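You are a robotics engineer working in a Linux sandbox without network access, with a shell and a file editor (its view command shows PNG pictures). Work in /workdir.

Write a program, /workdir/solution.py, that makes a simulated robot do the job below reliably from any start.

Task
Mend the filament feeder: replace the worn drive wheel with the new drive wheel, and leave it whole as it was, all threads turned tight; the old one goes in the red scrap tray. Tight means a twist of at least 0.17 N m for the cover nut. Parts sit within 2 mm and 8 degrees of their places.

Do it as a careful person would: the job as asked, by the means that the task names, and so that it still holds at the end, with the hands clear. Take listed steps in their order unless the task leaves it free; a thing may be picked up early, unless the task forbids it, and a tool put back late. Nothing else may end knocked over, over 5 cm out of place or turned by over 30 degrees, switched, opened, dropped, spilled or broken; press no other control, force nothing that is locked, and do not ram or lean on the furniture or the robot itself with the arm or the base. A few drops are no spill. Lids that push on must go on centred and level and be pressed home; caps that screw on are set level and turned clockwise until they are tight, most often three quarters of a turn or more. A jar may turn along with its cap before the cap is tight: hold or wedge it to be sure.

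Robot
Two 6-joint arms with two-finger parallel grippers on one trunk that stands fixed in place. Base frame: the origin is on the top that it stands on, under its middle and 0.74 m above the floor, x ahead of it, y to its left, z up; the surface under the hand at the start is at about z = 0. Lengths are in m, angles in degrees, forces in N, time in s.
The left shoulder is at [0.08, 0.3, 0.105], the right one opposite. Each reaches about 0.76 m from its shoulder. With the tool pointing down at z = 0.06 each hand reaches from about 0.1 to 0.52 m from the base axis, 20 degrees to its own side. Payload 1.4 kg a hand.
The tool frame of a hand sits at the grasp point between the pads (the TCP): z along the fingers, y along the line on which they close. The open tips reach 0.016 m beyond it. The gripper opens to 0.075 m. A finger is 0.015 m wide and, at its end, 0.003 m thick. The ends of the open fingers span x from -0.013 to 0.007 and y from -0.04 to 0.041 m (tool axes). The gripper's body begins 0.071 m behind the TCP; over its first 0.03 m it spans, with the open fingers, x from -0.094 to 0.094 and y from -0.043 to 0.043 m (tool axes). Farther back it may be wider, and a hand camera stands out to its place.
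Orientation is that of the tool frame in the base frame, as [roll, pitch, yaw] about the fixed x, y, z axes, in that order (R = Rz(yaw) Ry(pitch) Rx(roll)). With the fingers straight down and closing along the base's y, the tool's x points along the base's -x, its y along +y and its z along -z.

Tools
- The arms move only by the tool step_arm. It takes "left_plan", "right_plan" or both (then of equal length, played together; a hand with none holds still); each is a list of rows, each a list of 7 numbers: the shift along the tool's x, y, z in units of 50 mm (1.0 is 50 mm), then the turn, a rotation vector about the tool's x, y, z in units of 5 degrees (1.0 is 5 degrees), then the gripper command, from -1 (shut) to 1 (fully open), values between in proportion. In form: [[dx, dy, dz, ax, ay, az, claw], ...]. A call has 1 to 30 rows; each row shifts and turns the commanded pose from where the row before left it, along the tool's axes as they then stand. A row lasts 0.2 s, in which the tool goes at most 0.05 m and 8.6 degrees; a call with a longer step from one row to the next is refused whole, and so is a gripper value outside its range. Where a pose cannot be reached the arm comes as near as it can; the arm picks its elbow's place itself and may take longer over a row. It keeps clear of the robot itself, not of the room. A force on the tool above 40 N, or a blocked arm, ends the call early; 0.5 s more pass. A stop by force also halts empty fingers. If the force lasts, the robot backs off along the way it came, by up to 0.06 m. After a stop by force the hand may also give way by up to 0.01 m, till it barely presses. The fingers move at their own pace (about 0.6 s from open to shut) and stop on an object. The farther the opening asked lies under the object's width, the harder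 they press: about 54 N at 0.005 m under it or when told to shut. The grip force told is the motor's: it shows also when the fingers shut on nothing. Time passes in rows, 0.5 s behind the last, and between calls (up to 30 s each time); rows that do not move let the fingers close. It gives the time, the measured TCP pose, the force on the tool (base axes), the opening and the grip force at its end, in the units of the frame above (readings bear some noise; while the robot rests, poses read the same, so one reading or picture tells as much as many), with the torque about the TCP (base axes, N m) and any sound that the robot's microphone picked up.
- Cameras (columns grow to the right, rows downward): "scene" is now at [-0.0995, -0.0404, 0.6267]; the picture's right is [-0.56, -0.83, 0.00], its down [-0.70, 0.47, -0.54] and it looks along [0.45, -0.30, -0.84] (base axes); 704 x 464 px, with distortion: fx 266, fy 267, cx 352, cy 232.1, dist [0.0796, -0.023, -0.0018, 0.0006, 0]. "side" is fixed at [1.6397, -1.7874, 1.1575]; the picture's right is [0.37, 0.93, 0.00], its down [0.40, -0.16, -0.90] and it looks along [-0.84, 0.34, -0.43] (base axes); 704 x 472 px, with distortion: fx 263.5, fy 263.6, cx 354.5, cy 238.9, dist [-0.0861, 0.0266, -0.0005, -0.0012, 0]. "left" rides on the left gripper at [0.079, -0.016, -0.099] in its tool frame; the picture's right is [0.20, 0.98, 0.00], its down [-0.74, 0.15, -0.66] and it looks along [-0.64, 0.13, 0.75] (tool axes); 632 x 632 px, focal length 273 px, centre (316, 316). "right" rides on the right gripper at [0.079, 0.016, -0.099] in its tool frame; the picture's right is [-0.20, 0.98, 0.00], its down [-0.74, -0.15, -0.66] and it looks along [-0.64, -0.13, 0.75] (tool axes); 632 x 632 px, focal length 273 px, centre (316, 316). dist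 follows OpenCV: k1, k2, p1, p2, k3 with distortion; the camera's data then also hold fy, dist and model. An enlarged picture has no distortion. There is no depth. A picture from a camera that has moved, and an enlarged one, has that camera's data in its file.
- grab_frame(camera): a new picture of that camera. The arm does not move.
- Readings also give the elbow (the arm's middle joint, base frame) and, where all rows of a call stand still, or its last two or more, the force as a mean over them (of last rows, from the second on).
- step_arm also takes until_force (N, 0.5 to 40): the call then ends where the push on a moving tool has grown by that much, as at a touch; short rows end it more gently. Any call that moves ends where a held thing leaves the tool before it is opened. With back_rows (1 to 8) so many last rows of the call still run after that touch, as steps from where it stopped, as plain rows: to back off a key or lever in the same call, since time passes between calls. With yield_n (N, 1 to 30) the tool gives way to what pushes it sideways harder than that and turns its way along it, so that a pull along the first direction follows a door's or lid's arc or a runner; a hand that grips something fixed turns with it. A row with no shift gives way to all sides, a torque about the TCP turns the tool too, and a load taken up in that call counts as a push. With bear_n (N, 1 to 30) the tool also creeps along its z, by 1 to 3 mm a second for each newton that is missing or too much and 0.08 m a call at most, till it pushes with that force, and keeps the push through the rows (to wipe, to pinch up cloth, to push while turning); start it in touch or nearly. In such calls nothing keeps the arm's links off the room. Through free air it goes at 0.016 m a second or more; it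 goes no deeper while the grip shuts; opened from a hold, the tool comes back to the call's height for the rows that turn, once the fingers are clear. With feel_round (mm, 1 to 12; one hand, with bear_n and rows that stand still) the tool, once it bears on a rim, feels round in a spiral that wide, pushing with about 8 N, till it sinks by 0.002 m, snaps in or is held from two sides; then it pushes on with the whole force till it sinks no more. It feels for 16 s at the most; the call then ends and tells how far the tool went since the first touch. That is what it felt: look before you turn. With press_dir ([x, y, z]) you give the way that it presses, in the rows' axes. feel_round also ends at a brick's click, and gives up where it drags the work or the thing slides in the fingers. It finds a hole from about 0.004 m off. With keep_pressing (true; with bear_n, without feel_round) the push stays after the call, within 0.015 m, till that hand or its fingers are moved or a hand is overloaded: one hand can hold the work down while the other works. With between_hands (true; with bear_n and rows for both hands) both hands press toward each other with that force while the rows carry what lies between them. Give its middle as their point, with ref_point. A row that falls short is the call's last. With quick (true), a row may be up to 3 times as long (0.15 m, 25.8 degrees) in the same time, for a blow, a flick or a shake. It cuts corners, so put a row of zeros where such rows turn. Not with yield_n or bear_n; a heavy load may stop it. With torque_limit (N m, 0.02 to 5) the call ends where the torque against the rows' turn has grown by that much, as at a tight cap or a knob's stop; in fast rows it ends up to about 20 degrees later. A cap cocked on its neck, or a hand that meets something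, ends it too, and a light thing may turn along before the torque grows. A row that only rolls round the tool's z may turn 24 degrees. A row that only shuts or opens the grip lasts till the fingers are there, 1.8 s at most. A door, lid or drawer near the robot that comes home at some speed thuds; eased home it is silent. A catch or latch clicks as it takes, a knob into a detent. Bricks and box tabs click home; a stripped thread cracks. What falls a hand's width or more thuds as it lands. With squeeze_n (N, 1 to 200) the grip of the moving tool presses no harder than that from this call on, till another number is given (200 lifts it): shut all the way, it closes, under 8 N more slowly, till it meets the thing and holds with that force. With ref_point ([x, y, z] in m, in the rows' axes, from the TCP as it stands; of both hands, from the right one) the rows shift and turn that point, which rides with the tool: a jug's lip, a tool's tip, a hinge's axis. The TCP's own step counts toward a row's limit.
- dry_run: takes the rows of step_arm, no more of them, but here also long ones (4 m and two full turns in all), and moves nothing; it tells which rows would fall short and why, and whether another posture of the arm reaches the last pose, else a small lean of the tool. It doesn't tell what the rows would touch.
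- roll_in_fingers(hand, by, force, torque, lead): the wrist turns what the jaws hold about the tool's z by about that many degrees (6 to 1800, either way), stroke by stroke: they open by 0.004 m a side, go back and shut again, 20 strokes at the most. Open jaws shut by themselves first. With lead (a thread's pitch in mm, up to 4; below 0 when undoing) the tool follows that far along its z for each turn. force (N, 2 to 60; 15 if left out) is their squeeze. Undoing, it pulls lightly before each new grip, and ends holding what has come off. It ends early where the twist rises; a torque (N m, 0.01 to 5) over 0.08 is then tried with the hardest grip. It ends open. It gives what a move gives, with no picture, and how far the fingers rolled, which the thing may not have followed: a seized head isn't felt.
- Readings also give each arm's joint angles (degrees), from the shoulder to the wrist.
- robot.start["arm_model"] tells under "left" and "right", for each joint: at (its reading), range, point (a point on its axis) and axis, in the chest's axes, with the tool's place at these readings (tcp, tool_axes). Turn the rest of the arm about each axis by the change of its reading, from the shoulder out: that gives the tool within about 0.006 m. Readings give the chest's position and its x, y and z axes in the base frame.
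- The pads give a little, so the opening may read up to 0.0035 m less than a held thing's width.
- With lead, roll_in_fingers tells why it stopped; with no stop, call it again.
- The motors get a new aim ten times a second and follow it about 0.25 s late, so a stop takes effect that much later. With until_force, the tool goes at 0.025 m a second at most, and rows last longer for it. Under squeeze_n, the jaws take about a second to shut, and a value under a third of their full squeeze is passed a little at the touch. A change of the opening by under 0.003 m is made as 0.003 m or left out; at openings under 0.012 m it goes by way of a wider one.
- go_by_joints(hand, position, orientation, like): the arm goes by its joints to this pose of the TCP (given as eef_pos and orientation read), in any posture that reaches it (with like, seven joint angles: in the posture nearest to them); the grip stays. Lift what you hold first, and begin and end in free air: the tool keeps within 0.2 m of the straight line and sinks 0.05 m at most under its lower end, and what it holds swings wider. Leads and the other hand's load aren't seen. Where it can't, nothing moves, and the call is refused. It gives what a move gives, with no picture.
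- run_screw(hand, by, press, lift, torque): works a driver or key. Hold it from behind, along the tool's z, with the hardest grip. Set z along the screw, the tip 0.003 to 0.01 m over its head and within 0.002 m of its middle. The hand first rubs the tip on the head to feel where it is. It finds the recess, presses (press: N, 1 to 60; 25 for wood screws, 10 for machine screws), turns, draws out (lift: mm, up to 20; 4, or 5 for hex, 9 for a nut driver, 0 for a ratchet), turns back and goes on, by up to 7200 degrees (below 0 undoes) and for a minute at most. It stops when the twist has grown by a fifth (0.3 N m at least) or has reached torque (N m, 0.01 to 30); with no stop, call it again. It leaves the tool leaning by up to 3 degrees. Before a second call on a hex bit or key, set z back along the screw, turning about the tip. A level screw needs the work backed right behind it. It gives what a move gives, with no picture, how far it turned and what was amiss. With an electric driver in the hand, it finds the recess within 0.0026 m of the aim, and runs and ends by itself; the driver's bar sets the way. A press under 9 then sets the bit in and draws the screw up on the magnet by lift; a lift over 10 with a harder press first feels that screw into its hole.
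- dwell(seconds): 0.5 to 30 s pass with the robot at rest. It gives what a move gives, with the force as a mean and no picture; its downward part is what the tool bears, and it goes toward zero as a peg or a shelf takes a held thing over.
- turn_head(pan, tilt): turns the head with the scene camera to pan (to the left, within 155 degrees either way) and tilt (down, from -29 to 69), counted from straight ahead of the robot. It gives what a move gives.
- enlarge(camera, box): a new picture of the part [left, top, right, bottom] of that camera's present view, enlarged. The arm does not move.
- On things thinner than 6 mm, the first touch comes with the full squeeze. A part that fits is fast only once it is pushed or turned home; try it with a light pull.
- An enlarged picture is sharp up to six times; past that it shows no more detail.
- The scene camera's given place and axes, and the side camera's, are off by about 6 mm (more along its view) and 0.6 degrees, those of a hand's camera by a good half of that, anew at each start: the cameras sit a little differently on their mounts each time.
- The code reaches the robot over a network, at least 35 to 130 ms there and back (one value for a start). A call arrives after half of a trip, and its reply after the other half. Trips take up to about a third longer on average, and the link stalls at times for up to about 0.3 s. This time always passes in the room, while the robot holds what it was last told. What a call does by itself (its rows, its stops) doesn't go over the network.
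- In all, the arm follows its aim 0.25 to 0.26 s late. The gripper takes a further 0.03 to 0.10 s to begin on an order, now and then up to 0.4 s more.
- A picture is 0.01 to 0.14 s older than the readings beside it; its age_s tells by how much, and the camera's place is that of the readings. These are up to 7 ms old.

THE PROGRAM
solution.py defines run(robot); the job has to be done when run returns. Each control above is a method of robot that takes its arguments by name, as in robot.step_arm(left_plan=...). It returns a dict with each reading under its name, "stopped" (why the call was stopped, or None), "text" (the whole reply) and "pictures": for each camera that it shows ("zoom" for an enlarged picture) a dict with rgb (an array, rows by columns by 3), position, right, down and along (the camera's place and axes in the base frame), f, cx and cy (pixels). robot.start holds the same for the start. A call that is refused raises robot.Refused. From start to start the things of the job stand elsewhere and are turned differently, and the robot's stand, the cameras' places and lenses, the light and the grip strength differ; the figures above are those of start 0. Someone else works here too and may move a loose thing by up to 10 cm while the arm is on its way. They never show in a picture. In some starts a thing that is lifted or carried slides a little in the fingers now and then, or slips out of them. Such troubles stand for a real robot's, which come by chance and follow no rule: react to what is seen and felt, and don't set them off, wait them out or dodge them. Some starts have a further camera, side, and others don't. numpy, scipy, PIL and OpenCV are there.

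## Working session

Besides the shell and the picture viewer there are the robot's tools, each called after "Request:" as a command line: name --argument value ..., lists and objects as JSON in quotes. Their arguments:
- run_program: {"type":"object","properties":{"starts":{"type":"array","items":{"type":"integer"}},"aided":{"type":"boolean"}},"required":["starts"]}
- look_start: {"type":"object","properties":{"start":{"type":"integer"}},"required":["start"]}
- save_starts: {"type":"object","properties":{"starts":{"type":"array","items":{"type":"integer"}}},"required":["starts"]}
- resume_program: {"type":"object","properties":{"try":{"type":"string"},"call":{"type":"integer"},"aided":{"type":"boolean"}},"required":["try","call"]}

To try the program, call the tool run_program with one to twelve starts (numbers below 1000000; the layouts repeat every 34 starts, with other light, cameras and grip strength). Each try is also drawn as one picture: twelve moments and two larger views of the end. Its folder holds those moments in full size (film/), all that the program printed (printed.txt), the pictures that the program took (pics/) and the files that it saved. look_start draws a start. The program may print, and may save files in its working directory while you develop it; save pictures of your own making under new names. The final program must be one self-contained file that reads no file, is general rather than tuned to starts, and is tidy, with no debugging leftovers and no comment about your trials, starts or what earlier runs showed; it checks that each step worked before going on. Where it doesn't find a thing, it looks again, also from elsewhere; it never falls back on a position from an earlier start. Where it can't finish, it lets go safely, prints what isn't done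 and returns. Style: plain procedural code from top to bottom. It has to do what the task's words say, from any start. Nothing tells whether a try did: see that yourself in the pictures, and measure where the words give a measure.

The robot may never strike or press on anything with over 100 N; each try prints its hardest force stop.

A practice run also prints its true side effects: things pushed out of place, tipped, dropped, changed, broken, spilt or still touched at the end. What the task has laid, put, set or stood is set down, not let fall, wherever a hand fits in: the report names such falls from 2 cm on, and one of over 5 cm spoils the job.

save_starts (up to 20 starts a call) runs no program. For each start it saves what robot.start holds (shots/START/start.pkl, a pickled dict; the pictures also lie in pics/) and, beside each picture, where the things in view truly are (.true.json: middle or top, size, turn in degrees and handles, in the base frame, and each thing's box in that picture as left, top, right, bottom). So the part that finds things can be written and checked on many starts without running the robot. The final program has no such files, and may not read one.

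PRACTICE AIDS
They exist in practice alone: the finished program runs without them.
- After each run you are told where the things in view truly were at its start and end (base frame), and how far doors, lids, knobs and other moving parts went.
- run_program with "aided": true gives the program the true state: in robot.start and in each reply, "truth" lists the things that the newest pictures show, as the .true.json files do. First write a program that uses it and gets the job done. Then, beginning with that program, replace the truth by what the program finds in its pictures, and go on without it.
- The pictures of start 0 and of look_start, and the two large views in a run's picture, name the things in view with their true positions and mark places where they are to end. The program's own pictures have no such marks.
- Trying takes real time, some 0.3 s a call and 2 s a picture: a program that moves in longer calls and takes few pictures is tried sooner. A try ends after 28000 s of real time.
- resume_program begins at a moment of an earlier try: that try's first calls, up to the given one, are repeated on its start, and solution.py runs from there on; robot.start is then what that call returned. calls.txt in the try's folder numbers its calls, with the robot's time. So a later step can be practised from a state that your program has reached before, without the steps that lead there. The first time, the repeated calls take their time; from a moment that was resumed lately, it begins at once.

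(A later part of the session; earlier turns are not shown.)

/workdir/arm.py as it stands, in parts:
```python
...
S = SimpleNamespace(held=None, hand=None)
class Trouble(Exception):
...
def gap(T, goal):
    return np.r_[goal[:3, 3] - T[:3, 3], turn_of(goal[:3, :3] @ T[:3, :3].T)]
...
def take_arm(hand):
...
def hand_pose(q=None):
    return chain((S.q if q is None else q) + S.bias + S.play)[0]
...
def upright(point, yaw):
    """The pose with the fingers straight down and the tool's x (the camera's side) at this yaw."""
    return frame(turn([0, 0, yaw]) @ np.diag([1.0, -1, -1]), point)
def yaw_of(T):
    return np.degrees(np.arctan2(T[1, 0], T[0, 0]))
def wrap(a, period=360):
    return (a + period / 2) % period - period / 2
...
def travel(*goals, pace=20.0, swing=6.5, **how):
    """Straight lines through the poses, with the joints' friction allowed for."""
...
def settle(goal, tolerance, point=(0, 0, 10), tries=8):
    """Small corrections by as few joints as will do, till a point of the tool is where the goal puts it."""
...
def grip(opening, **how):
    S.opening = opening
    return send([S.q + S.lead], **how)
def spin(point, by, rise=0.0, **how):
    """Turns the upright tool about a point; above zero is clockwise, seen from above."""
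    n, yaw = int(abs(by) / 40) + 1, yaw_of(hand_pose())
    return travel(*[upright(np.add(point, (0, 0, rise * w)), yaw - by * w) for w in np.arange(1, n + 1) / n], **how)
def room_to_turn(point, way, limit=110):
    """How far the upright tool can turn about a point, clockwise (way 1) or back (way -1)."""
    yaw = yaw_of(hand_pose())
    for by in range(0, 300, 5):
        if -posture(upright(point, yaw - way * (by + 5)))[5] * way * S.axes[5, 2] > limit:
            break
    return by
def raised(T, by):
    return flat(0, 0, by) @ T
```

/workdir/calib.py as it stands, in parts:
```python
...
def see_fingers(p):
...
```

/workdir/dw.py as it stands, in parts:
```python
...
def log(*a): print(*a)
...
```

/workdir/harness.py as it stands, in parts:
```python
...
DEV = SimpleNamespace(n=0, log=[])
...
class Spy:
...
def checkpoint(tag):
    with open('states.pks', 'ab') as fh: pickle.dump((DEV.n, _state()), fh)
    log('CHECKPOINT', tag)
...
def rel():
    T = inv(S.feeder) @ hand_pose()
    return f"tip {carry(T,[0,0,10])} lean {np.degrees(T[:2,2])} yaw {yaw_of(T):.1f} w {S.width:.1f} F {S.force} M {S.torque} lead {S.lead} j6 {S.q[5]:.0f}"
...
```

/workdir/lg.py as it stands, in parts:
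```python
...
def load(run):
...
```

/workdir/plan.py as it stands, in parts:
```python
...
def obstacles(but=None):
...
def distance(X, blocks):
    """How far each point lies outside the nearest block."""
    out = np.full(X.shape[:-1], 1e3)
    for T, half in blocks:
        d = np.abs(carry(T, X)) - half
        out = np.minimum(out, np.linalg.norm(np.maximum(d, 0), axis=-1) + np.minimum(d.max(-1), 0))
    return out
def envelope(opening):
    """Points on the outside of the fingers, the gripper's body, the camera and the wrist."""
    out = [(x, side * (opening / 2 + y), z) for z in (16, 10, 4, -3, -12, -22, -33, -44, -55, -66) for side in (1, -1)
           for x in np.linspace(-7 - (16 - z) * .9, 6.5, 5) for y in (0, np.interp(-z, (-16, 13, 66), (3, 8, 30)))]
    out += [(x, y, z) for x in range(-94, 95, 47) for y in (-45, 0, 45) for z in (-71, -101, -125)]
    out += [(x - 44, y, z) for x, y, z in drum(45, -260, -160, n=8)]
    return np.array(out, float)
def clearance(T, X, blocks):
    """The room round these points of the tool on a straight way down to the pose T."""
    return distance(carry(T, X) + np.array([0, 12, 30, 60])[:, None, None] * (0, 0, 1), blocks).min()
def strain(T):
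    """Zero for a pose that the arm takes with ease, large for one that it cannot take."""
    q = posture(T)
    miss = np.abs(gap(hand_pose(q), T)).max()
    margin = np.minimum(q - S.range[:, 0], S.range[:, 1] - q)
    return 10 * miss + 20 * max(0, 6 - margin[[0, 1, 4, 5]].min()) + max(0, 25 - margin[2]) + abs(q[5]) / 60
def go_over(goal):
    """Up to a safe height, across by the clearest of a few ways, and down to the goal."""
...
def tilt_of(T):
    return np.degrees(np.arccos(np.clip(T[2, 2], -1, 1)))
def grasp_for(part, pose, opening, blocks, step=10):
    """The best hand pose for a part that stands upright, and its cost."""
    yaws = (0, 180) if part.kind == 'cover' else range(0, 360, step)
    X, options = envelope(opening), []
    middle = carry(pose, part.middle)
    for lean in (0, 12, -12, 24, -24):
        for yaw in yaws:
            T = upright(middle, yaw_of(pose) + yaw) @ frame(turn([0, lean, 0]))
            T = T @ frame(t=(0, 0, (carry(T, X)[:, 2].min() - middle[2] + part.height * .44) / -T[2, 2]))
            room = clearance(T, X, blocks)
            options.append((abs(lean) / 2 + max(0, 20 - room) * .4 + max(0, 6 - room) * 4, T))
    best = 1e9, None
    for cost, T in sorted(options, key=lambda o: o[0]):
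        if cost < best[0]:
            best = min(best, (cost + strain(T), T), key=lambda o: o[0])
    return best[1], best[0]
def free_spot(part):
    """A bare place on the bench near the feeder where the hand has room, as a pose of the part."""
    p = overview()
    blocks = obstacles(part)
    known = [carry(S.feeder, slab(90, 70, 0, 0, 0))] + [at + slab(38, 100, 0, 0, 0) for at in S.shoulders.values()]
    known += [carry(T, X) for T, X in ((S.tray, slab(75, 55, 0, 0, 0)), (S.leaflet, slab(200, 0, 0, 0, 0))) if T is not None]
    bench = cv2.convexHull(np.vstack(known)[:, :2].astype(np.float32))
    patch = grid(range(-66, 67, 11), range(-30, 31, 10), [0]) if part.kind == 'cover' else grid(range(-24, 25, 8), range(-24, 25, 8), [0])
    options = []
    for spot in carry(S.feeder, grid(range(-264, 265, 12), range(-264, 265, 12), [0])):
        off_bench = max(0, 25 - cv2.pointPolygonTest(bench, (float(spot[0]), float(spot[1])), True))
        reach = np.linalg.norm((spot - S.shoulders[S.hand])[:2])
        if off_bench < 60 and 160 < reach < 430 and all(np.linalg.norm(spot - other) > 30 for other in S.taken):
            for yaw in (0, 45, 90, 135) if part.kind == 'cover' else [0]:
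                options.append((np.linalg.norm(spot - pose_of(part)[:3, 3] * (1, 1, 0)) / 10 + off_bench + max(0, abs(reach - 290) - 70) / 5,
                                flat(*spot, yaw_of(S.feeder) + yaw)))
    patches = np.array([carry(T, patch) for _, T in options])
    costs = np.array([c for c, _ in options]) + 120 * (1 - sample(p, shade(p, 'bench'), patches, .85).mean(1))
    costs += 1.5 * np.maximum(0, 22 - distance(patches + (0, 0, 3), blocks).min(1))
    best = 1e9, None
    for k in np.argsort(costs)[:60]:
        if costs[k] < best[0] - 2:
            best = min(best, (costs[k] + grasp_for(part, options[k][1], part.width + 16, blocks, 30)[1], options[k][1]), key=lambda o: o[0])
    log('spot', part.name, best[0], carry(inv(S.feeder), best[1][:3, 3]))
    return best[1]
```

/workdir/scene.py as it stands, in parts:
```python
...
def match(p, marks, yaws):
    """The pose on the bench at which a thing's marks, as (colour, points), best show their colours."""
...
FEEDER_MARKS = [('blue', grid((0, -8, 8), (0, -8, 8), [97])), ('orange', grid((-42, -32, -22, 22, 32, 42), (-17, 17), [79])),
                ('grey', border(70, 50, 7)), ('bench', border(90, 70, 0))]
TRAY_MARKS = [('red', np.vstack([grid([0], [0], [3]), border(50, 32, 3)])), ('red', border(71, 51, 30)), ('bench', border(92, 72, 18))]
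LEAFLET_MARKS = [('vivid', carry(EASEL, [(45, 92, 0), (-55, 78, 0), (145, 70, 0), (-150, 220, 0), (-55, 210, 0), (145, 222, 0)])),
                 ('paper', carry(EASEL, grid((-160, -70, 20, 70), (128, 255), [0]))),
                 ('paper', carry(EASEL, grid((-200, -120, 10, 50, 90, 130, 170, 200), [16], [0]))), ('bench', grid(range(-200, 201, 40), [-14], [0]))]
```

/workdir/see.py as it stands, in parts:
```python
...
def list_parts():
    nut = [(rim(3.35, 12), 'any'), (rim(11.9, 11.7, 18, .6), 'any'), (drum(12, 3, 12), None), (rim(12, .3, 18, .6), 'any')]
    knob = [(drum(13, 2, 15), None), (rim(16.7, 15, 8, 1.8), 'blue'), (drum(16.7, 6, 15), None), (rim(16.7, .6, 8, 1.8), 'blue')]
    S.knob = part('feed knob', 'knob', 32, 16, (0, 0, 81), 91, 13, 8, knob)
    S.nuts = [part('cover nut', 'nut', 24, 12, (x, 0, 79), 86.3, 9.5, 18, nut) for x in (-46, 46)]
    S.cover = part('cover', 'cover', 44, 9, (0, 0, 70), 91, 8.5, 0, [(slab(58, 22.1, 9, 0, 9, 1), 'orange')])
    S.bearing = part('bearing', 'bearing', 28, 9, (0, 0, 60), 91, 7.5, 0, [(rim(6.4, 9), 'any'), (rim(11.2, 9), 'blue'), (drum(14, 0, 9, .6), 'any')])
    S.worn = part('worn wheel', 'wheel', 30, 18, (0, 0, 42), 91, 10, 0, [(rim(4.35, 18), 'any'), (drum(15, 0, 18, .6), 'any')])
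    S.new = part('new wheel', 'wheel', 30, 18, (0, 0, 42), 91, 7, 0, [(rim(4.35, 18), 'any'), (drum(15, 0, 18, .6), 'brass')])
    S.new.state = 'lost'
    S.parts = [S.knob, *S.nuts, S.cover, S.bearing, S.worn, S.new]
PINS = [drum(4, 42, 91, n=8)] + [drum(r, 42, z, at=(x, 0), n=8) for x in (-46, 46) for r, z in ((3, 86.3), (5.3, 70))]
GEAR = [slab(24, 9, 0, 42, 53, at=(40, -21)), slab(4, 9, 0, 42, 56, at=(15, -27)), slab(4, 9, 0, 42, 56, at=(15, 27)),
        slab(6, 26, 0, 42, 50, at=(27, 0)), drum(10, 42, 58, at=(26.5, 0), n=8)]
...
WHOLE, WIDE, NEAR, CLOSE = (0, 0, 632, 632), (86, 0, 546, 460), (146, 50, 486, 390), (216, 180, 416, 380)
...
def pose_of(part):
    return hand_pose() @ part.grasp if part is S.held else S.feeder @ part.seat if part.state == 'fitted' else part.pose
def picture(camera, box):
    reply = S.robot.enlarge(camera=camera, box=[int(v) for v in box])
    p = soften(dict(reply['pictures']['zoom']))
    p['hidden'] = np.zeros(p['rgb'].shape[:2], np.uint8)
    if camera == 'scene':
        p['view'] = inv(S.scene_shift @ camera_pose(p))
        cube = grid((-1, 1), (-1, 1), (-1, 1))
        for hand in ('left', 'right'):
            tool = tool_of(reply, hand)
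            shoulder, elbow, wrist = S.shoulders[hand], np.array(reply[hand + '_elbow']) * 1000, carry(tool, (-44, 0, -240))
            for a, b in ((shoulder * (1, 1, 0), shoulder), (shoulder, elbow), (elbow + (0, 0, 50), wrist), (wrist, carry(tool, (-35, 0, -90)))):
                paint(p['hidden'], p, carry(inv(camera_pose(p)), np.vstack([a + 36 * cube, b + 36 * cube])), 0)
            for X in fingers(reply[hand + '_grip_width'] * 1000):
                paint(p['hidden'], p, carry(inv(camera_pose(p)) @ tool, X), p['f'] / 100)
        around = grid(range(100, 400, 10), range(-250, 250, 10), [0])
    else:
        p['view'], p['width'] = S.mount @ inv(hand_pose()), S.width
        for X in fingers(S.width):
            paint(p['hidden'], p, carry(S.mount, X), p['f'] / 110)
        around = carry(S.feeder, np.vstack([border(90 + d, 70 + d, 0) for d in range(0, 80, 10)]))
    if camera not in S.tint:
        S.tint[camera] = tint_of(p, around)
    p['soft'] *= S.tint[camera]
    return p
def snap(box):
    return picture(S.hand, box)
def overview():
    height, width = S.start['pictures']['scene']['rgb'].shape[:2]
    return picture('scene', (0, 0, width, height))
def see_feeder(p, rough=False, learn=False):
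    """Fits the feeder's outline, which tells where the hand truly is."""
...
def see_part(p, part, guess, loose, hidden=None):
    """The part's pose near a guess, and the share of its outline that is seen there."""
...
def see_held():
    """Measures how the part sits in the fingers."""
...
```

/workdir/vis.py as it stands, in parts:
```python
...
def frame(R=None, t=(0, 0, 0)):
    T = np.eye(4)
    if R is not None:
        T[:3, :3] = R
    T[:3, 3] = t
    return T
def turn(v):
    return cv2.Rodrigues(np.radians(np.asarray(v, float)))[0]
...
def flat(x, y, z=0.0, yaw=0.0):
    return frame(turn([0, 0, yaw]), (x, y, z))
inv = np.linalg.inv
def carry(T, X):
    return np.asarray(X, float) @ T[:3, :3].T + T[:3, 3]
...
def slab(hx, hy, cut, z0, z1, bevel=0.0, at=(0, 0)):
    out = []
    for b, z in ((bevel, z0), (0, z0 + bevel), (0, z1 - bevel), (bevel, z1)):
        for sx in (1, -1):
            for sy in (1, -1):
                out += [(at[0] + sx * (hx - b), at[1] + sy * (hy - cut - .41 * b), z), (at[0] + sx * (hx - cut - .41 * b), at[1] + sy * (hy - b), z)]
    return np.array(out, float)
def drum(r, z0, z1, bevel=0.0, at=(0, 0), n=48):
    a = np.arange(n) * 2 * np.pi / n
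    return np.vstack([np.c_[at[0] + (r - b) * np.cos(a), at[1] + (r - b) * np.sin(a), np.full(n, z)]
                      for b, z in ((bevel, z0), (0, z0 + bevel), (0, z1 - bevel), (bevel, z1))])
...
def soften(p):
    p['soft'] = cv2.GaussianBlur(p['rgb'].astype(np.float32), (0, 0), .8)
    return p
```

```bash
cd /workdir && python3 - <<'E'
s=open('plan.py').read()
a=s.index('def grasp_for('); b=s.index('def free_spot')
s=s[:a]+'''def best_of(options, opening, blocks):
    """Of hand poses, given as (cost, pose), the one that has room and that the arm takes with ease, and its cost."""
    X = envelope(opening)
    near = np.array([T[:3, 3] for _, T in options])
    blocks = [b for b in blocks if distance(near, [b]).min() < 250]
    rooms = np.array([clearance(T, X, blocks) for _, T in options])
    costs = [cost for cost, _ in options] + np.maximum(0, 20 - rooms) * .4 + np.maximum(0, 6 - rooms) * 4
    best = None, 1e9
    for k in np.argsort(costs):
        if costs[k] < best[1]:
            best = min(best, (options[k][1], costs[k] + strain(options[k][1])), key=lambda o: o[1])
    return best
def grasp_for(part, pose, bite, blocks, step=10):
    """The hand's pose for a part that stands upright; bite is how far the fingers reach down over it."""
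    middle, options, X = carry(pose, part.middle), [], envelope(part.width)
    for lean in (0, 12, -12, 24, -24):
        for yaw in range(0, 360, 180 if part.kind == 'cover' else step):
            T = upright(middle, yaw_of(pose) + yaw) @ frame(turn([0, lean, 0]))
            lack = carry(T, X)[:, 2].min() - middle[2] - part.height / 2 + bite
            options.append((abs(lean) / 2, T @ frame(t=(0, 0, lack / -T[2, 2]))))
    return best_of(options, part.width + 13, blocks)
def ways_to_lay(part, pose, step=10):
    """Hand poses that bring the held part to this pose, or to one that is turned from it and looks the same."""
    step = 180 if part.kind == 'cover' else 45 if part.kind == 'knob' else step
    return [(3 * (yaw > 0), pose @ flat(0, 0, 0, yaw) @ inv(part.grasp)) for yaw in range(0, 360, step)]
'''+s[b:]
s=s.replace("grasp_for(part, options[k][1], part.width + 16, blocks, 30)[1]","best_of(ways_to_lay(part, options[k][1], 30), part.width + 16, blocks)[1]")
s=s.replace("pose_of(part)[:3, 3] * (1, 1, 0)","hand_pose()[:3, 3] * (1, 1, 0)")
open('plan.py','w').write(s)
s=open('see.py').read()
a=s.index('GEAR = ['); b=s.index('FRAME = ')
s=s[:a]+'''GEAR = [X * (end, end, 1) for end in (1, -1) for X in (slab(24, 8, 0, 42, 53, at=(40, -21)), slab(4, 9, 0, 42, 56, at=(15, -27)),
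                                                        slab(4, 9, 0, 42, 56, at=(15, 27)), drum(10, 42, 58, at=(26.5, 0), n=8))]
'''+s[b:]
s=s.replace("(0, 0, 42), 91, 10, 0","(0, 0, 42), 91, 8, 0")
open('see.py','w').write(s)
E
cat > task.py <<'E'
FINE, FAIR, ROUGH = (.5, 1, .5, .7), (.8, 1, .7, 1.5), (2, 1.5, 1, 2)
def find_feeder():
    for pan, tilt in (S.start['head pan, tilt'], (0, 55), (-45, 55), (45, 55)):
        S.robot.turn_head(pan=pan, tilt=tilt)
        pose, score = match(overview(), FEEDER_MARKS, range(0, 180, 6))
        log('feeder match', score)
        if score > .6:
            S.feeder = S.feeder0 = pose
            return
    raise Trouble('the feeder is not to be seen')
def over_feeder(point, roll):
    """The upright pose at a point of the feeder with the wrist rolled about this far."""
    point = carry(S.feeder, point)
    out = point - S.points[0]
    return upright(point, np.degrees(np.arctan2(out[1], out[0])) + 180 + roll)
def measure_up():
    """Looks at the feeder from several sides, to learn where it and the hand truly are, and at what stands round it."""
    take_arm('left' if S.feeder[1, 3] > 0 else 'right')
    S.views, S.finger_views, S.fitted, pictures = [], [], np.zeros(16), []
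    travel(raised(hand_pose(), 140 - hand_pose()[2, 3]), over_feeder((0, 0, 140), 0))
    pose, score = match(snap(WHOLE), FEEDER_MARKS, range(0, 180, 3))
    log('hand match', score, gap(S.feeder, pose))
    if score > .5:
        S.feeder = S.feeder0 = pose
    for roll in (0, 85, -85, 40, -40, 20):
        travel(over_feeder((0, 0, 138 - 4 * len(S.views)), roll))
        p = snap(NEAR if S.views else WIDE)
        see_fingers(p)
        see_feeder(p, len(S.views) < 3, True)
        pictures += [(snap(WHOLE), S.q), (overview(), None)]
        log(S.fitted, len(S.finger_views), gap(S.trueF, S.feeder))
        if len(S.views) == 4:
            break
    if len(S.views) < 3:
        raise Trouble('the feeder cannot be made out from near by')
    for p, q in pictures:
        if q is not None:
            p['view'] = S.mount @ inv(hand_pose(q))
    S.tray, tray = max((match(p, TRAY_MARKS, range(0, 180, 5)) for p, _ in pictures), key=lambda m: m[1])
    S.leaflet, leaflet = max((match(p, LEAFLET_MARKS, range(0, 360, 5)) for p, _ in pictures), key=lambda m: m[1])
    log('tray', tray, S.tray[:3, 3], yaw_of(S.tray), 'leaflet', leaflet, S.leaflet[:3, 3], yaw_of(S.leaflet))
def height(part):
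    return carry(inv(S.feeder) @ pose_of(part), part.middle)[2] - part.height / 2
def close_on(part, squeeze=20):
    pose = pose_of(part)
    grip(0, squeeze_n=squeeze)
    if abs(S.width - part.width + 1) > 3:
        grip(part.width + 13)
        raise Trouble(f'the fingers missed the {part.name}')
    part.grasp = inv(hand_pose()) @ pose
    part.grasp[1, 3] -= carry(part.grasp, part.middle)[1]
    S.held = part
    log('closed', part.name, rel())
def let_go():
    part, S.held = S.held, None
    part.pose = hand_pose() @ part.grasp
    grip(part.width + 13)
def reach_round(part, goal):
    """Brings the open fingers down round a part that is on the feeder."""
    above = raised(goal, part.bite + 5)
    S.opening = part.width + 13
    go_over(above)
    see_feeder(snap(NEAR), learn=True)
    settle(above, (1.5, 3, 1, 1.5))
    travel(goal, pace=5)
    see_feeder(snap(NEAR))
    settle(goal, FAIR)
def draw_up(part):
    """Pulls the held part straight up till it is clear of its shaft or stud, the harder the tighter it sits."""
    goal = raised(hand_pose(), part.entry + 9 - height(part))
    for _ in range(9):
        travel(goal, pace=4)
        log('draw', rel())
        if height(part) > part.entry + 3:
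            part.state = 'loose'
            return
        if S.force[2] < -34:
            break
        goal = raised(goal, 5)
    travel(hand_pose())
    raise Trouble(f'the {part.name} does not come off')
def take_off(part):
    reach_round(part, grasp_for(part, pose_of(part), part.bite, obstacles(part))[0])
    close_on(part, 200 if part is S.knob else 30)
    draw_up(part)
def regrip_nut(nut, rise, way, squeeze):
    """Winds the open hand back round the nut and grips it anew; gives the grip's point and the room for a stroke."""
    point = carry(S.feeder @ nut.seat, (0, 0, 18.5 + rise))
    if S.held:
        let_go()
    spin(point, -way * room_to_turn(point, -way))
    settle(upright(point, yaw_of(hand_pose())), (1.2, 1.2, 1, 5))
    close_on(nut, squeeze)
    nut.grasp = nut.grasp @ flat(0, 0, rise)
    return point, room_to_turn(point, way)
def comes_up():
    """Tries the held part with a light pull."""
    before = hand_pose()
    travel(raised(before, 8), pace=4)
    log('pulled', rel())
    if hand_pose()[2, 3] > before[2, 3] + 4:
        return True
    travel(before)
    return False
def unscrew(nut):
    reach_round(nut, over_feeder(carry(nut.seat, (0, 0, 18.5)), -100))
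    turned = 0
    for _ in range(16):
        rise = min(turned / 360, 6)
        point, by = regrip_nut(nut, rise, -1, 200 if turned == 0 else 25)
        spin(point, -by, min(by / 360, 6 - rise))
        turned += by
        log('turned', turned, S.reply['time'], rel())
        if turned > 1900 and comes_up():
            return draw_up(nut)
    raise Trouble('a cover nut does not come loose')
def set_down(part, goal):
    go_over(raised(goal, 8))
    settle(raised(goal, 6), ROUGH)
    for _ in range(4):
        goal = raised(goal, -3)
        travel(goal, pace=3)
        log('down', rel(), gap(hand_pose(), goal))
        if hand_pose()[2, 3] > goal[2, 3] + 2:
            break
    let_go()
    travel(hand_pose() @ frame(t=(0, 0, -part.height - 12)), pace=6)
    part.state = 'loose'
def park(part):
    see_held()
    spot = free_spot(part)
    set_down(part, best_of(ways_to_lay(part, spot), part.width + 16, obstacles())[0])
    part.pose, share = see_part(snap(NEAR), part, part.pose, (2, 2, 2, .5, .5, 3))
def scrap(part):
    see_held()
    options = [(np.hypot(x, y) / 10, T) for x in (-36, -18, 0, 18, 36) for y in (-18, 0, 18) for _, T in ways_to_lay(part, S.tray @ flat(x, y, 3), 20)]
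    set_down(part, best_of(options, part.width + 13, obstacles())[0])
def pick_up(part):
    find(part)
    bite = part.height - 1
    goal = grasp_for(part, part.pose, bite, obstacles(part))[0]
    S.opening = part.width + 16
    go_over(goal @ frame(t=(0, 0, -bite - 12)))
    pose, share = see_part(snap(NEAR), part, part.pose, (4, 4, 2, .5, .5, 4))
    goal = (pose @ inv(part.pose) if part.kind == 'cover' else frame(t=pose[:3, 3] - part.pose[:3, 3])) @ goal
    part.pose = pose
    settle(goal @ frame(t=(0, 0, -bite - 5)), ROUGH)
    travel(goal, pace=5)
    settle(goal, FAIR)
    close_on(part, 30)
    travel(raised(hand_pose(), 20), pace=6)
    see_held()
def thread_on(part, depth):
    """Lowers the held part over its shaft or studs, till its underside is at this height."""
    goal = best_of(ways_to_lay(part, S.feeder @ raised(part.seat, depth - part.seat[2, 3])), part.width + 13, obstacles())[0]
    mouth = raised(goal @ part.grasp, part.entry - depth)
    go_over(raised(mouth, 8) @ inv(part.grasp))
    for attempt in range(5):
        see_held()
        for _ in range(4):
            see_feeder(snap(NEAR))
            before = S.q
            if settle(raised(mouth, 3.5) @ inv(part.grasp), FINE, part.grasp[:3, 3]) and S.q is before:
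                break
        log('aimed', rel(), where(part))
        travel(raised(mouth, -7) @ inv(part.grasp), pace=2)
        log('sunk', height(part), rel(), where(part))
        if height(part) < max(part.entry - 3.5, depth + 1.5):
            break
        travel(raised(mouth, 5) @ inv(part.grasp), pace=4)
    else:
        raise Trouble(f'the {part.name} does not go on')
    if depth < part.entry - 7:
        travel(goal, pace=4)
    log('down', height(part), rel(), where(part))
    return goal
E
cat >> harness.py <<'E'
NAMES = {'new wheel': 'new drive', 'worn wheel': 'worn drive', 'cover': 'feeder cover', 'bearing': 'bearing', 'cover nut': 'cover nut', 'feed knob': 'knob'}
def true_poses(part, camera=None):
    out = []
    for t in S.robot.r.grab_frame(camera=camera or S.hand).get('truth', []):
        if 'centre' in t and NAMES[part.name] in t['name']: out.append((np.array(t['centre']) * 1e3, t['yaw'], t['tilt']))
    DEV.n += 1
    return out
def true_frame():
    return S.trueF if abs(wrap(yaw_of(S.trueF) - yaw_of(S.feeder))) < 90 else S.trueF @ flat(0, 0, 0, 180)
def where(part):
    if S.trueF is None: return ''
    F = true_frame(); B = inv(S.feeder) @ pose_of(part); b = carry(B, part.middle)
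    c = [(carry(inv(F), c), wrap(y - yaw_of(S.trueF)), t) for c, y, t in true_poses(part)]
    if not c: return f'BELIEF {b} TRUE unseen'
    c = min(c, key=lambda c: np.linalg.norm(c[0] - b))
    return f'BELIEF {b} yaw {yaw_of(B):.1f} tilt {tilt_of(B):.1f} TRUE {c[0]} yaw {c[1]:.0f} tilt {c[2]}'
def dev_start(robot):
    S.robot = Spy(robot)
    t = [t for t in robot.start.get('truth', []) if t['name'] == 'feeder cover']
    S.trueF = flat(t[0]['centre'][0] * 1e3, t[0]['centre'][1] * 1e3, 0, t[0]['yaw']) if t else None
E
cat > exp.py <<'E'
def find(part):
    c = true_poses(part, 'scene') + true_poses(part)
    if not c: return
    c = [(carry(S.feeder @ inv(true_frame()), c), y, t) for c, y, t in c]
    if part.kind == 'nut': c = [k for k in c if k[0][2] < 40]
    if part.pose is not None: c.sort(key=lambda k: np.linalg.norm(k[0] - part.pose[:3, 3]))
    if c and (part.pose is None or np.linalg.norm(c[0][0] - carry(part.pose, part.middle)) > 6):
        part.pose = flat(*(c[0][0] - part.middle), c[0][1]); log('FOUND by truth', part.name, c[0])
    part.state = 'loose'
def run(robot):
    dev_start(robot); S.start = robot.start
    S.shoulders = {h: np.array(robot.start['arm_model'][h]['point'][0]) * (1000, 1000, 0) + (0, 0, 105) for h in ('left', 'right')}
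    S.tint, S.scene_shift, S.taken, S.tray, S.leaflet = {}, np.eye(4), [], None, None
    list_parts()
    find_feeder()
    measure_up()
    checkpoint('measured')
    for part in S.parts[:-1]:
        (unscrew if part.kind == 'nut' else take_off)(part)
        log(where(part))
        (scrap if part is S.worn else park)(part)
        log(where(part)); checkpoint(part.name + ' off')
    pick_up(S.new); log(where(S.new)); checkpoint('new held')
    thread_on(S.new, 51); checkpoint('new on')
E
cat > build.sh <<'E'
#!/bin/bash
cd /workdir; cat vis.py arm.py scene.py calib.py see.py plan.py task.py harness.py ${1:-exp.py} > solution.py; python3 -m py_compile solution.py
E
sed -i "s/^exec(open('vis.py').*/exec('\\\\n'.join(open(f+'.py').read() for f in ('vis','arm','scene','calib','see','plan','task')))/" dw.py; head -4 dw.py; ./build.sh; python3 -c "
import pickle;s=pickle.load(open('shots/2/start.pkl','rb'));print(list(s))"
```

```text
import os
os.chdir('/workdir')
exec('\n'.join(open(f+'.py').read() for f in ('vis','arm','scene','calib','see','plan','task')))
from lg import load
['stopped', 'text', 'time', 'left_eef_pos', 'left_orientation', 'left_contact_force', 'left_wrist_torque', 'left_grip_width', 'left_gripper_force', 'left_joint angles', 'left_elbow', 'right_eef_pos', 'right_orientation', 'right_contact_force', 'right_wrist_torque', 'right_grip_width', 'right_gripper_force', 'right_joint angles', 'right_elbow', 'chest position', 'chest axes', 'head pan, tilt', 'pictures', 'arm_model']
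```

Request:
run_program --starts '[0,3,25]' --aided true

```text
start 0: the program crashed; ended at 1 s after 2 calls; force stops 0; side effects: none; picture: runs/019_start0/film.png
truly, at the start (base frame, m): new drive wheel middle [0.256, -0.086, 0.009], turned -29.0 degrees; feeder cover middle [0.322, -0.212, 0.074], turned -52.0 degrees; cover nut middle [0.294, -0.175, 0.085], turned -52.0 degrees; cover nut middle [0.35, -0.248, 0.085], turned -52.0 degrees; feed knob middle [0.322, -0.212, 0.089], turned -52.0 degrees; red scrap tray top [0.51, -0.366, 0.003], turned -79.0 degrees; masking tape middle [0.301, 0.429, 0.013], turned -52.0 degrees; red scrap tray middle [0.51, -0.366, 0.015], turned -79.0 degrees; leaflet middle [0.59, -0.065, 0.133], turned -46.0 degrees
truly, at the end (base frame, m): new drive wheel middle [0.256, -0.086, 0.009], turned -29.0 degrees; feeder cover middle [0.322, -0.212, 0.074], turned -52.0 degrees; cover nut middle [0.294, -0.175, 0.085], turned -52.0 degrees; cover nut middle [0.35, -0.248, 0.085], turned -52.0 degrees; feed knob middle [0.322, -0.212, 0.089], turned -52.0 degrees; red scrap tray top [0.51, -0.366, 0.003], turned -79.0 degrees; masking tape middle [0.301, 0.429, 0.013], turned -52.0 degrees; red scrap tray middle [0.51, -0.366, 0.015], turned -79.0 degrees; leaflet middle [0.59, -0.065, 0.133], turned -46.0 degrees
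Traceback (most recent call last):
  File "solution.py", line 906, in run
    find_feeder()
    ~~~~~~~~~~~^^
  File "solution.py", line 641, in find_feeder
    pose, score = match(overview(), FEEDER_MARKS, range(0, 180, 6))
                        ~~~~~~~~^^
  File "solution.py", line 480, in overview
    return picture('scene', (0, 0, width, height))
  File "solution.py", line 460, in picture
    tool = tool_of(reply, hand)
  File "solution.py", line 449, in tool_of
    return frame(Rot.from_euler('xyz', reply[hand + '_orientation'], degrees=True).as_matrix(), np.array(reply[hand + '_eef_pos']) * 1000)
                                       ~~~~~^^^^^^^^^^^^^^^^^^^^^^^
KeyError: 'left_orientation'

start 3: the program crashed; ended at 1 s after 2 calls; force stops 0; side effects: none; picture: runs/019_start3/film.png
truly, at the start (base frame, m): new drive wheel middle [0.196, 0.101, 0.009], turned -111.0 degrees; feeder cover middle [0.311, 0.17, 0.074], turned -133.0 degrees; cover nut middle [0.342, 0.204, 0.085], turned -133.0 degrees; cover nut middle [0.28, 0.136, 0.085], turned -133.0 degrees; feed knob middle [0.311, 0.17, 0.089], turned -133.0 degrees; red scrap tray top [0.238, -0.037, 0.003], turned -147.0 degrees; notepad middle [0.252, -0.413, 0.004], turned -45.0 degrees; red scrap tray middle [0.238, -0.037, 0.015], turned -147.0 degrees; leaflet middle [0.572, 0.017, 0.133], turned -134.0 degrees
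truly, at the end (base frame, m): new drive wheel middle [0.196, 0.101, 0.009], turned -111.0 degrees; feeder cover middle [0.311, 0.17, 0.074], turned -133.0 degrees; cover nut middle [0.342, 0.204, 0.085], turned -133.0 degrees; cover nut middle [0.28, 0.136, 0.085], turned -133.0 degrees; feed knob middle [0.311, 0.17, 0.089], turned -133.0 degrees; red scrap tray top [0.238, -0.037, 0.003], turned -147.0 degrees; notepad middle [0.252, -0.413, 0.004], turned -45.0 degrees; red scrap tray middle [0.238, -0.037, 0.015], turned -147.0 degrees; leaflet middle [0.572, 0.017, 0.133], turned -134.0 degrees
Traceback (most recent call last):
  File "solution.py", line 906, in run
    find_feeder()
    ~~~~~~~~~~~^^
  File "solution.py", line 641, in find_feeder
    pose, score = match(overview(), FEEDER_MARKS, range(0, 180, 6))
                        ~~~~~~~~^^
  File "solution.py", line 480, in overview
    return picture('scene', (0, 0, width, height))
  File "solution.py", line 460, in picture
    tool = tool_of(reply, hand)
  File "solution.py", line 449, in tool_of
    return frame(Rot.from_euler('xyz', reply[hand + '_orientation'], degrees=True).as_matrix(), np.array(reply[hand + '_eef_pos']) * 1000)
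                                       ~~~~~^^^^^^^^^^^^^^^^^^^^^^^
KeyError: 'left_orientation'

start 25: the program crashed; ended at 1 s after 2 calls; force stops 0; side effects: none; picture: runs/019_start25/film.png
truly, at the start (base frame, m): new drive wheel middle [0.086, 0.061, 0.009], turned 37.0 degrees; feeder cover middle [0.168, 0.206, 0.074], turned -100.0 degrees; cover nut middle [0.176, 0.251, 0.085], turned -100.0 degrees; cover nut middle [0.16, 0.161, 0.085], turned -100.0 degrees; feed knob middle [0.168, 0.206, 0.089], turned -100.0 degrees; red scrap tray top [0.208, 0.034, 0.003], turned -76.0 degrees; notepad middle [0.432, -0.317, 0.004], turned -12.0 degrees; leaflet middle [0.492, 0.27, 0.133], turned -109.0 degrees; red scrap tray middle [0.208, 0.034, 0.015], turned -76.0 degrees; pen pot middle [0.402, -0.637, 0.049], turned -100.0 degrees
truly, at the end (base frame, m): new drive wheel middle [0.086, 0.061, 0.009], turned 37.0 degrees; feeder cover middle [0.168, 0.206, 0.074], turned -100.0 degrees; cover nut middle [0.176, 0.251, 0.085], turned -100.0 degrees; cover nut middle [0.16, 0.161, 0.085], turned -100.0 degrees; feed knob middle [0.168, 0.206, 0.089], turned -100.0 degrees; red scrap tray top [0.208, 0.034, 0.003], turned -76.0 degrees; notepad middle [0.432, -0.317, 0.004], turned -12.0 degrees; leaflet middle [0.492, 0.27, 0.133], turned -109.0 degrees; red scrap tray middle [0.208, 0.034, 0.015], turned -76.0 degrees; pen pot middle [0.402, -0.637, 0.049], turned -100.0 degrees
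Traceback (most recent call last):
  File "solution.py", line 906, in run
    find_feeder()
    ~~~~~~~~~~~^^
  File "solution.py", line 641, in find_feeder
    pose, score = match(overview(), FEEDER_MARKS, range(0, 180, 6))
                        ~~~~~~~~^^
  File "solution.py", line 480, in overview
    return picture('scene', (0, 0, width, height))
  File "solution.py", line 460, in picture
    tool = tool_of(reply, hand)
  File "solution.py", line 449, in tool_of
    return frame(Rot.from_euler('xyz', reply[hand + '_orientation'], degrees=True).as_matrix(), np.array(reply[hand + '_eef_pos']) * 1000)
                                       ~~~~~^^^^^^^^^^^^^^^^^^^^^^^
KeyError: 'left_orientation'
```

```bash
cd /workdir && python3 - <<'E'
s=open('see.py').read()
s=s.replace("""    reply = S.robot.enlarge(camera=camera, box=[int(v) for v in box])
    p = soften(dict(reply['pictures']['zoom']))
""","""    reply = S.reply
    p = soften(dict(S.robot.enlarge(camera=camera, box=[int(v) for v in box])['pictures']['zoom']))
""")
open('see.py','w').write(s)
E
sed -i 's/S.start = robot.start$/S.start = S.reply = robot.start/' exp.py; ./build.sh
```

```text
(no output)
```

Request:
run_program --starts '[3]' --aided true

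```text
start 3: the program ran to its end; ended at 662 s after 321 calls; force stops 0; side effects: feeder wheel is still touched; picture: runs/020_start3/film.png
truly, at the start (base frame, m): new drive wheel middle [0.196, 0.101, 0.009], turned -111.0 degrees; feeder cover middle [0.311, 0.17, 0.074], turned -133.0 degrees; cover nut middle [0.342, 0.204, 0.085], turned -133.0 degrees; cover nut middle [0.28, 0.136, 0.085], turned -133.0 degrees; feed knob middle [0.311, 0.17, 0.089], turned -133.0 degrees; red scrap tray top [0.238, -0.037, 0.003], turned -147.0 degrees; notepad middle [0.252, -0.413, 0.004], turned -45.0 degrees; red scrap tray middle [0.238, -0.037, 0.015], turned -147.0 degrees; leaflet middle [0.572, 0.017, 0.133], turned -134.0 degrees
truly, at the end (base frame, m): new drive wheel middle [0.311, 0.171, 0.06], turned -13.0 degrees; ball bearing middle [0.231, 0.244, 0.005], turned -133.0 degrees; feeder cover middle [0.373, 0.082, 0.004], turned -133.0 degrees; cover nut middle [0.364, 0.283, 0.006], turned -92.0 degrees; cover nut middle [0.156, 0.054, 0.006], turned 128.0 degrees; feed knob middle [0.281, 0.295, 0.008], turned -44.0 degrees; worn drive wheel middle [0.227, -0.039, 0.013], turned 110.0 degrees; red scrap tray top [0.238, -0.037, 0.003], turned -147.0 degrees; red scrap tray middle [0.238, -0.037, 0.015], turned -147.0 degrees; notepad middle [0.252, -0.413, 0.004], turned -45.0 degrees; leaflet middle [0.572, 0.017, 0.133], turned -134.0 degrees
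```

```bash
cd /workdir && grep -v "turned\|^.[0-9]*. down" runs/020_start3/dev.txt | sed 's/lead \[[^]]*\]//; s/play \[.*//; s/  */ /g' | cut -c1-250
```

```text
[2] feeder match 0.86
[4] hand match 0.84 [12. 8. -0. 0. 0. -6.]
[6] feeder 0.97 222 [ 5.63 2.65 -0.76 1.12 -1.43 0.22] 
[8] [ 0. -0.23 -0.05 -0.45 -1.64 -0.05 -0.18 -4. 2.08 0.02 0.07 0.17 0.13 -1.55 0.02 0.12] 1 [ 2.24 -2.94 0.02 -0. -0. -178.88]
[10] feeder 0.96 409 [ 0.62 -0.19 0.41 0.19 -0.11 0.09] 
[12] [-0.03 -0.6 0.4 -0.69 -1.63 -0.41 0.06 -4.15 2.31 -0.03 -0.09 0.15 0.36 -0.57 0.05 -0.17] 2 [ 1.67 -2.11 0.05 -0. -0. -179.17]
[14] feeder 1.0 408 [-0.78 -0.19 0.07 -0.32 0.64 -0.78] 
[16] [-0.03 -0.18 -0.03 -0.71 -1.41 -0.39 0.35 -4.3 2.7 -0.08 -0.3 0.11 1.43 -2.14 0.05 -0.45] 3 [ 3.54 -2.37 0.05 -0. -0. -179.45]
[18] feeder 0.99 425 [ 0.33 -0.29 -0.36 -0.01 -0.33 0.86] 
[20] [-0.04 -0.1 -0.12 -0.73 -1.39 -0.51 0.33 -4.33 2.68 -0.1 -0.27 0.11 1.57 -2.61 0.03 -0.47] 4 [ 3.99 -2.58 0.03 -0. -0. -179.47]
[20] tray 1.0 [228. -44. 0.] 30.0 leaflet 0.87 [483.84 70.23 -0.23] -130.0
[20] CHECKPOINT measured
[22] feeder 0.98 291 [-1.19 -0.48 -0.24 -0.07 -0.15 -0.56] 
[25] feeder 1.0 309 [-0.1 -0.09 -0.05 -0.08 0.06 0.15] 
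[27] closed feed knob tip [ 0.1 0.34 90.08] lean [-0.06 0.4 ] yaw 100.0 w 30.8 F [1. 0.7 0.7] M [ 0.02 -0.04 0.01] j6 -4
[28] draw tip [ 0.42 0.92 90.71] lean [-0.3 1.68] yaw 100.0 w 30.8 F [ -4.5 2.4 -12.9] M [-0.06 -0.14 0.04] j6 -4
[29] TEXT step_arm ['heard: pop']
[29] draw tip [ 1.26 -0.7 113.89] lean [0.07 0.22] yaw 100.1 w 30.8 F [ 0.6 -0.5 -0.9] M [ 0.03 -0.02 -0.02] j6 -4
[30] BELIEF [ 1.32 -1.01 112.81] yaw 0.1 tilt 0.2 TRUE [ 0.68 -0.73 112. ] yaw 0 tilt 1
[31] see feed knob 0.94 68 [-0.7 1.63 1.67 -0.98 -0.3 9.51]
[31] held [ 1.45 -0.13 9.42] [ 1.43 -0.04] 30.8
[32] spot feed knob 16.8 [ 72. 108. 0.]
[37] see feed knob 0.92 46 [ 0.48 1.08 1.06 -0.02 0.01 -0.82]
[38] BELIEF [ 70.59 108.15 9.17] yaw 88.9 tilt 0.6 TRUE [ 70.96 107.19 8. ] yaw 89 tilt 0
[38] CHECKPOINT feed knob off
[41] feeder 0.88 331 [ 0.18 -0.95 0.45 -0.1 -0.07 -0.25] 
[44] feeder 0.89 343 [-0.03 0.59 -0.35 0.09 0.05 0.22] 
[51] closed cover nut tip [-47.33 0.8 86.82] lean [0.2 0.26] yaw -20.8 w 22.4 F [ 0. -1. 0.9] M [0.03 0.01 0.06] j6 -107
[58] closed cover nut tip [-44.99 0.44 87.86] lean [0.26 0.18] yaw -23.2 w 22.8 F [ 0.2 -1.5 0.7] M [ 0.06 -0.03 0.03] j6 -110
[64] closed cover nut tip [-45.96 0.73 89.61] lean [ 0.23 -0.13] yaw -18.8 w 22.8 F [-0.1 -0.3 0.4] M [-0.05 -0.01 0.04] j6 -105
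[71] closed cover nut tip [-46.02 -0.12 88.73] lean [ 0.14 -0.11] yaw -19.1 w 23.2 F [ 0.9 0.8 -0.2] M [-0.02 0.01 -0.01] j6 -106
[79] closed cover nut tip [-45.46 0.4 90.95] lean [-0.07 -0.15] yaw -19.6 w 22.8 F [ 0. -0.3 0.5] M [-0.01 -0.02 0.03] j6 -106
[86] closed cover nut tip [-46.18 0.75 87.81] lean [-0.17 0.84] yaw -18.9 w 22.8 F [-0.4 -1.2 1.2] M [ 0. -0.03 0.04] j6 -106
[93] closed cover nut tip [-46.26 0.9 90.54] lean [-0.28 0.45] yaw -19.6 w 22.8 F [-1. 1.5 0.8] M [-0.14 -0.05 0.04] j6 -106
[102] closed cover nut tip [-45.51 0.67 93.83] lean [-0.01 0.04] yaw -19.5 w 22.8 F [-0.1 -2.1 -0.2] M [ 0.01 -0.02 0.04] j6 -106
[110] closed cover nut tip [-46.57 0.91 91.73] lean [-0.46 0.42] yaw -17.6 w 22.8 F [-0.8 1.1 0.6] M [-0.03 -0.04 0.04] j6 -104
[113] pulled tip [-43.9 2.09 92.45] lean [0.48 0.45] yaw -147.9 w 22.8 F [ 0.4 -2.1 -9.8] M [ 0.02 -0.02 0.01] j6 108
[119] closed cover nut tip [-45.46 0.44 93.65] lean [-0.47 0.51] yaw -19.5 w 23.2 F [-1.4 0.3 0.7] M [-0.01 -0.01 0. ] j6 -107
[122] pulled tip [-42.99 -1.28 105.64] lean [ 0.26 -0.69] yaw -149.4 w 23.2 F [ 0. -0.5 -2. ] M [ 0. -0.01 0.02] j6 106
[123] draw tip [-42.5 -1.67 105.24] lean [ 0.31 -0.78] yaw -149.3 w 23.2 F [-0.1 -0.7 0. ] M [0.01 0.02 0.01] j6 106
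[124] BELIEF [-42.18 -1.57 102.35] yaw -129.7 tilt 0.9 TRUE [-43.96 -2.71 103. ] yaw 134 tilt 1
[125] see cover nut 0.73 78 [ 0.69 -0.25 -0.5 0.39 0.16 2.65]
[125] see cover nut 0.91 99 [ 1.93 -0.6 1.28 0.39 -1.79 2.39]
[125] held [ 1.67 -0.11 11.59] [-2.15 0.67] 23.2
[126] spot cover nut 16.69 [-192. 36. 0.]
[133] see cover nut 0.98 59 [ 0.29 -0.25 -1.26 -0.03 -0.04 -1.15]
[134] BELIEF [-190.83 35.33 7.97] yaw 3.1 tilt 0.2 TRUE [-190.55 34.25 6. ] yaw -99 tilt 0
[134] CHECKPOINT cover nut off
[136] feeder 0.94 294 [ 1.83 -0.13 -0.58 0.16 0.21 0.3 ] 
[139] feeder 0.97 272 [-1.64 -0.24 0.46 0.06 0.46 -0.27] 
[144] closed cover nut tip [45.86 0.69 86.55] lean [-0.23 0.31] yaw -1.7 w 22.4 F [-1.2 0.3 0.7] M [-0.03 0.01 -0.02] j6 -107
[152] closed cover nut tip [45.69 0.62 88.76] lean [0.11 0.18] yaw -3.4 w 22.8 F [-0.7 1.1 1.1] M [-0.03 0.03 0. ] j6 -108
[160] closed cover nut tip [46.53 0.59 88.46] lean [0.02 0.28] yaw -3.4 w 22.8 F [-0.9 -0.6 -0.2] M [ 0.02 -0.07 0.05] j6 -109
[168] closed cover nut tip [45.81 0.61 88.97] lean [0.02 0.18] yaw -3.9 w 22.8 F [-0.5 -0.2 2.1] M [ 0.01 0.02 -0.02] j6 -109
[176] closed cover nut tip [45.96 0.29 90.59] lean [ 0.12 -0.03] yaw -4.2 w 22.8 F [ 0. -0.5 0. ] M [ 0.02 -0.04 0. ] j6 -109
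[184] closed cover nut tip [45.71 0.45 90.88] lean [ 0.33 -0.06] yaw -5.0 w 23.2 F [ 0.5 0. -0.4] M [ 0.02 0. -0.02] j6 -110
[192] closed cover nut tip [45.89 0.48 91.66] lean [ 0.05 -0.19] yaw -1.2 w 22.8 F [-0.3 -0.8 1.8] M [0.08 0.04 0. ] j6 -106
[204] closed cover nut tip [46.11 0.21 89.95] lean [0.19 0.29] yaw -2.5 w 22.8 F [ 0.4 -0.6 1. ] M [ 0.01 -0.02 0.02] j6 -108
[211] closed cover nut tip [45.41 0.31 92.57] lean [ 0.3 -0.14] yaw -3.9 w 22.8 F [-0.5 0. 0.8] M [ 0. -0.02 0.06] j6 -109
[214] pulled tip [46.59 2.63 92.66] lean [0.39 0.29] yaw -134.4 w 22.8 F [ 0.4 -2. -9.9] M [-0.02 -0.02 0.01] j6 104
[220] closed cover nut tip [45.4 0.06 92.34] lean [0.24 0.01] yaw -1.2 w 22.8 F [-0.4 0.3 2.7] M [0.03 0.03 0.08] j6 -106
[223] pulled tip [45.47 4.64 98.26] lean [0.05 0.16] yaw -131.8 w 22.8 F [ 0.6 -0.1 -0.7] M [-0.02 -0.03 0.02] j6 107
[224] draw tip [44.6 6.68 99.12] lean [-0.13 0.71] yaw -131.8 w 22.8 F [ 0.2 0.3 -0.4] M [ 0. -0.04 -0.01] j6 107
[225] BELIEF [44.2 6.26 97.55] yaw -130.6 tilt 0.9 TRUE [44.06 5.54 98. ] yaw 137 tilt 1
[226] see cover nut 0.99 102 [0.62 0.05 0.33 0.19 0.19 2.45]
[226] held [ 1.21 -0.11 11.24] [0.45 0.16] 22.8
[227] spot cover nut 16.14 [120. 36. 0.]
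[234] see cover nut 0.97 59 [-0.51 -0.49 -0.24 -0.02 -0.05 0.17]
[235] BELIEF [120. 37.93 5.66] yaw 140.0 tilt 0.3 TRUE [118.79 38.3 6. ] yaw 41 tilt 0
[235] CHECKPOINT cover nut off
[237] feeder 0.94 457 [-0.33 0.03 -0.48 0.1 -0.34 -0.04] 
[240] feeder 0.97 480 [-0.15 0.02 0.14 0.14 -0.1 -0.08] 
[246] closed cover tip [ 0.09 0.15 76.17] lean [ 0.05 -0.26] yaw -179.9 w 43.3 F [ 1.7 -0.7 -0.1] M [0.03 0.01 0.01] j6 68
[247] draw tip [ 0.09 1.43 105.64] lean [ 0.15 -0.06] yaw -179.9 w 43.3 F [-0.5 0.1 -2.4] M [-0.03 -0.04 0.04] j6 68
[248] BELIEF [ 0.01 1.43 103.97] yaw 0.0 tilt 0.2 TRUE [ 0.73 0.68 104. ] yaw 1 tilt 0
[249] see cover 1.0 156 [ 0.14 -0.1 0.27 0.26 0.07 0. ]
[249] held [-0.05 -0.1 11.4 ] [-0.12 -0.52] 43.3
[250] spot cover 18.83 [ -24. -108. 0.]
[256] see cover 0.98 191 [ 0.22 0.58 0.21 -0.09 0.13 -0.08]
[257] BELIEF [ -23.88 -104.77 6.29] yaw -0.2 tilt 0.3 TRUE [ -22.08 -105.36 4. ] yaw 0 tilt 0
[257] CHECKPOINT cover off
[259] feeder 0.95 298 [ 1.06 -0.07 -0.16 0.05 0.02 0.18] 
[262] feeder 0.92 305 [-0.38 0.31 0.45 -0.06 0.04 -0.03] 
[264] closed bearing tip [-0.45 0.08 67.63] lean [-0.19 -0.05] yaw -179.5 w 26.6 F [ 2.3 0.3 -0.2] M [ 0.03 -0.02 -0.03] j6 68
[265] draw tip [ 0.29 1.73 91.43] lean [-0.11 1.15] yaw -179.5 w 26.6 F [ -2.1 -1.3 -14.1] M [-0.01 0.01 -0.03] j6 68
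[266] draw tip [ 0.87 0.11 115.62] lean [ 0.52 -0.44] yaw -179.6 w 26.6 F [-0.1 0.2 -1. ] M [ 0.02 -0.03 0. ] j6 68
[267] BELIEF [ 1.36 0.09 112.5 ] yaw -0.1 tilt 0.8 TRUE [ 0.68 -0.73 113. ] yaw 0 tilt 1
[268] see bearing 1.0 191 [-0.82 -0.14 0.93 0.13 0.22 -0. ]
[268] held [ 0.37 -0.14 12.19] [-0.04 -0.18] 26.6
[269] spot bearing 18.78 [ 0. 108. 0.]
[275] see bearing 0.96 123 [-0.55 0.4 0.54 -0.03 -0.01 -0. ]
[276] BELIEF [ 0.01 109.54 4.87] yaw -0.1 tilt 0.6 TRUE [ -0.44 108.98 5. ] yaw 0 tilt 0
[276] CHECKPOINT bearing off
[278] feeder 0.83 258 [ 0.74 -1.34 -0.67 0.39 -0.19 -0.01] 
[282] feeder 0.86 268 [-0.26 -0.14 -0.04 0.29 0.08 -0.01] 
[284] closed worn wheel tip [-1.71 -0.06 59.41] lean [11.97 -0.27] yaw 179.9 w 28.9 F [0.6 0.8 0. ] M [-0.01 -0.01 -0.03] j6 74
[285] draw tip [ -0.63 1.92 114.14] lean [11.87 0.33] yaw 179.9 w 28.9 F [-0.1 0.7 -2.3] M [ 0. -0.04 0.01] j6 74
[286] BELIEF [ 1.06 1.97 105.72] yaw 0.1 tilt 0.6 TRUE [ 0.05 1.41 106. ] yaw 1 tilt 1
[287] see worn wheel 1.0 119 [-1.79 -0.14 1.05 -0.13 -0.05 -0. ]
[287] held [ 1.61 -0.15 17.19] [-11.92 -0.12] 28.9
[293] BELIEF [-213.76 -78.9 17.71] yaw -117.5 tilt 0.2 TRUE [-210.14 -81.1 13. ] yaw -117 tilt 0
[293] CHECKPOINT worn wheel off
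[295] FOUND by truth new wheel (array([199.97, 97.75, 8.53]), -111.0, 0)
[297] see new wheel 0.92 79 [-0.07 -1.94 2.01 -0.04 -0.11 -0. ]
[303] closed new wheel tip [-129.85 38.26 8.82] lean [ 0.3 -0.21] yaw 81.2 w 29.3 F [-1. 1.6 0.7] M [-0.05 0.06 0.01] j6 4
[305] see new wheel 0.96 108 [-0.1 -0.52 0.6 0.23 -0.36 0. ]
[305] held [ 1.15 -0.17 7.2 ] [0.24 0.63] 29.3
[306] BELIEF [-129.95 38.96 30.78] yaw -158.4 tilt 0.8 TRUE [-128.21 36.32 28. ] yaw 22 tilt 0
[306] CHECKPOINT new held
[308] see new wheel 1.0 112 [-0.04 -0.07 0.11 -0. 0.08 0. ]
[308] held [ 1.24 -0.17 7.09] [0.2 0.56] 29.3
[309] feeder 0.96 288 [-0.37 0.74 -0.01 0.24 0.17 0.22] 
[316] feeder 0.94 279 [ 0.07 0.23 0.82 -0.12 -0.15 -0.05] 
[317] aimed tip [ 1.24 -0.14 99.65] lean [-0.1 0.53] yaw 179.7 w 29.3 F [-0.1 0. -1.1] M [0. 0.04 0.02] j6 67 BELIEF [ 0. -0.33 102.56] yaw -60.0 tilt 0.1 TRUE [ 0.68 -0.73 102. ] yaw 120 tilt 0
[319] sunk 83.56 tip [ 0.9 0.2 89.66] lean [-0.1 0.43] yaw 179.6 w 29.3 F [ 0.1 -0.5 -0.4] M [0.02 0.01 0.04] j6 67 BELIEF [-0.33 0.01 92.56] yaw -60.0 tilt 0.2 TRUE [ 0.73 0.68 92. ] yaw 120 tilt 0
[321] CHECKPOINT new on
```

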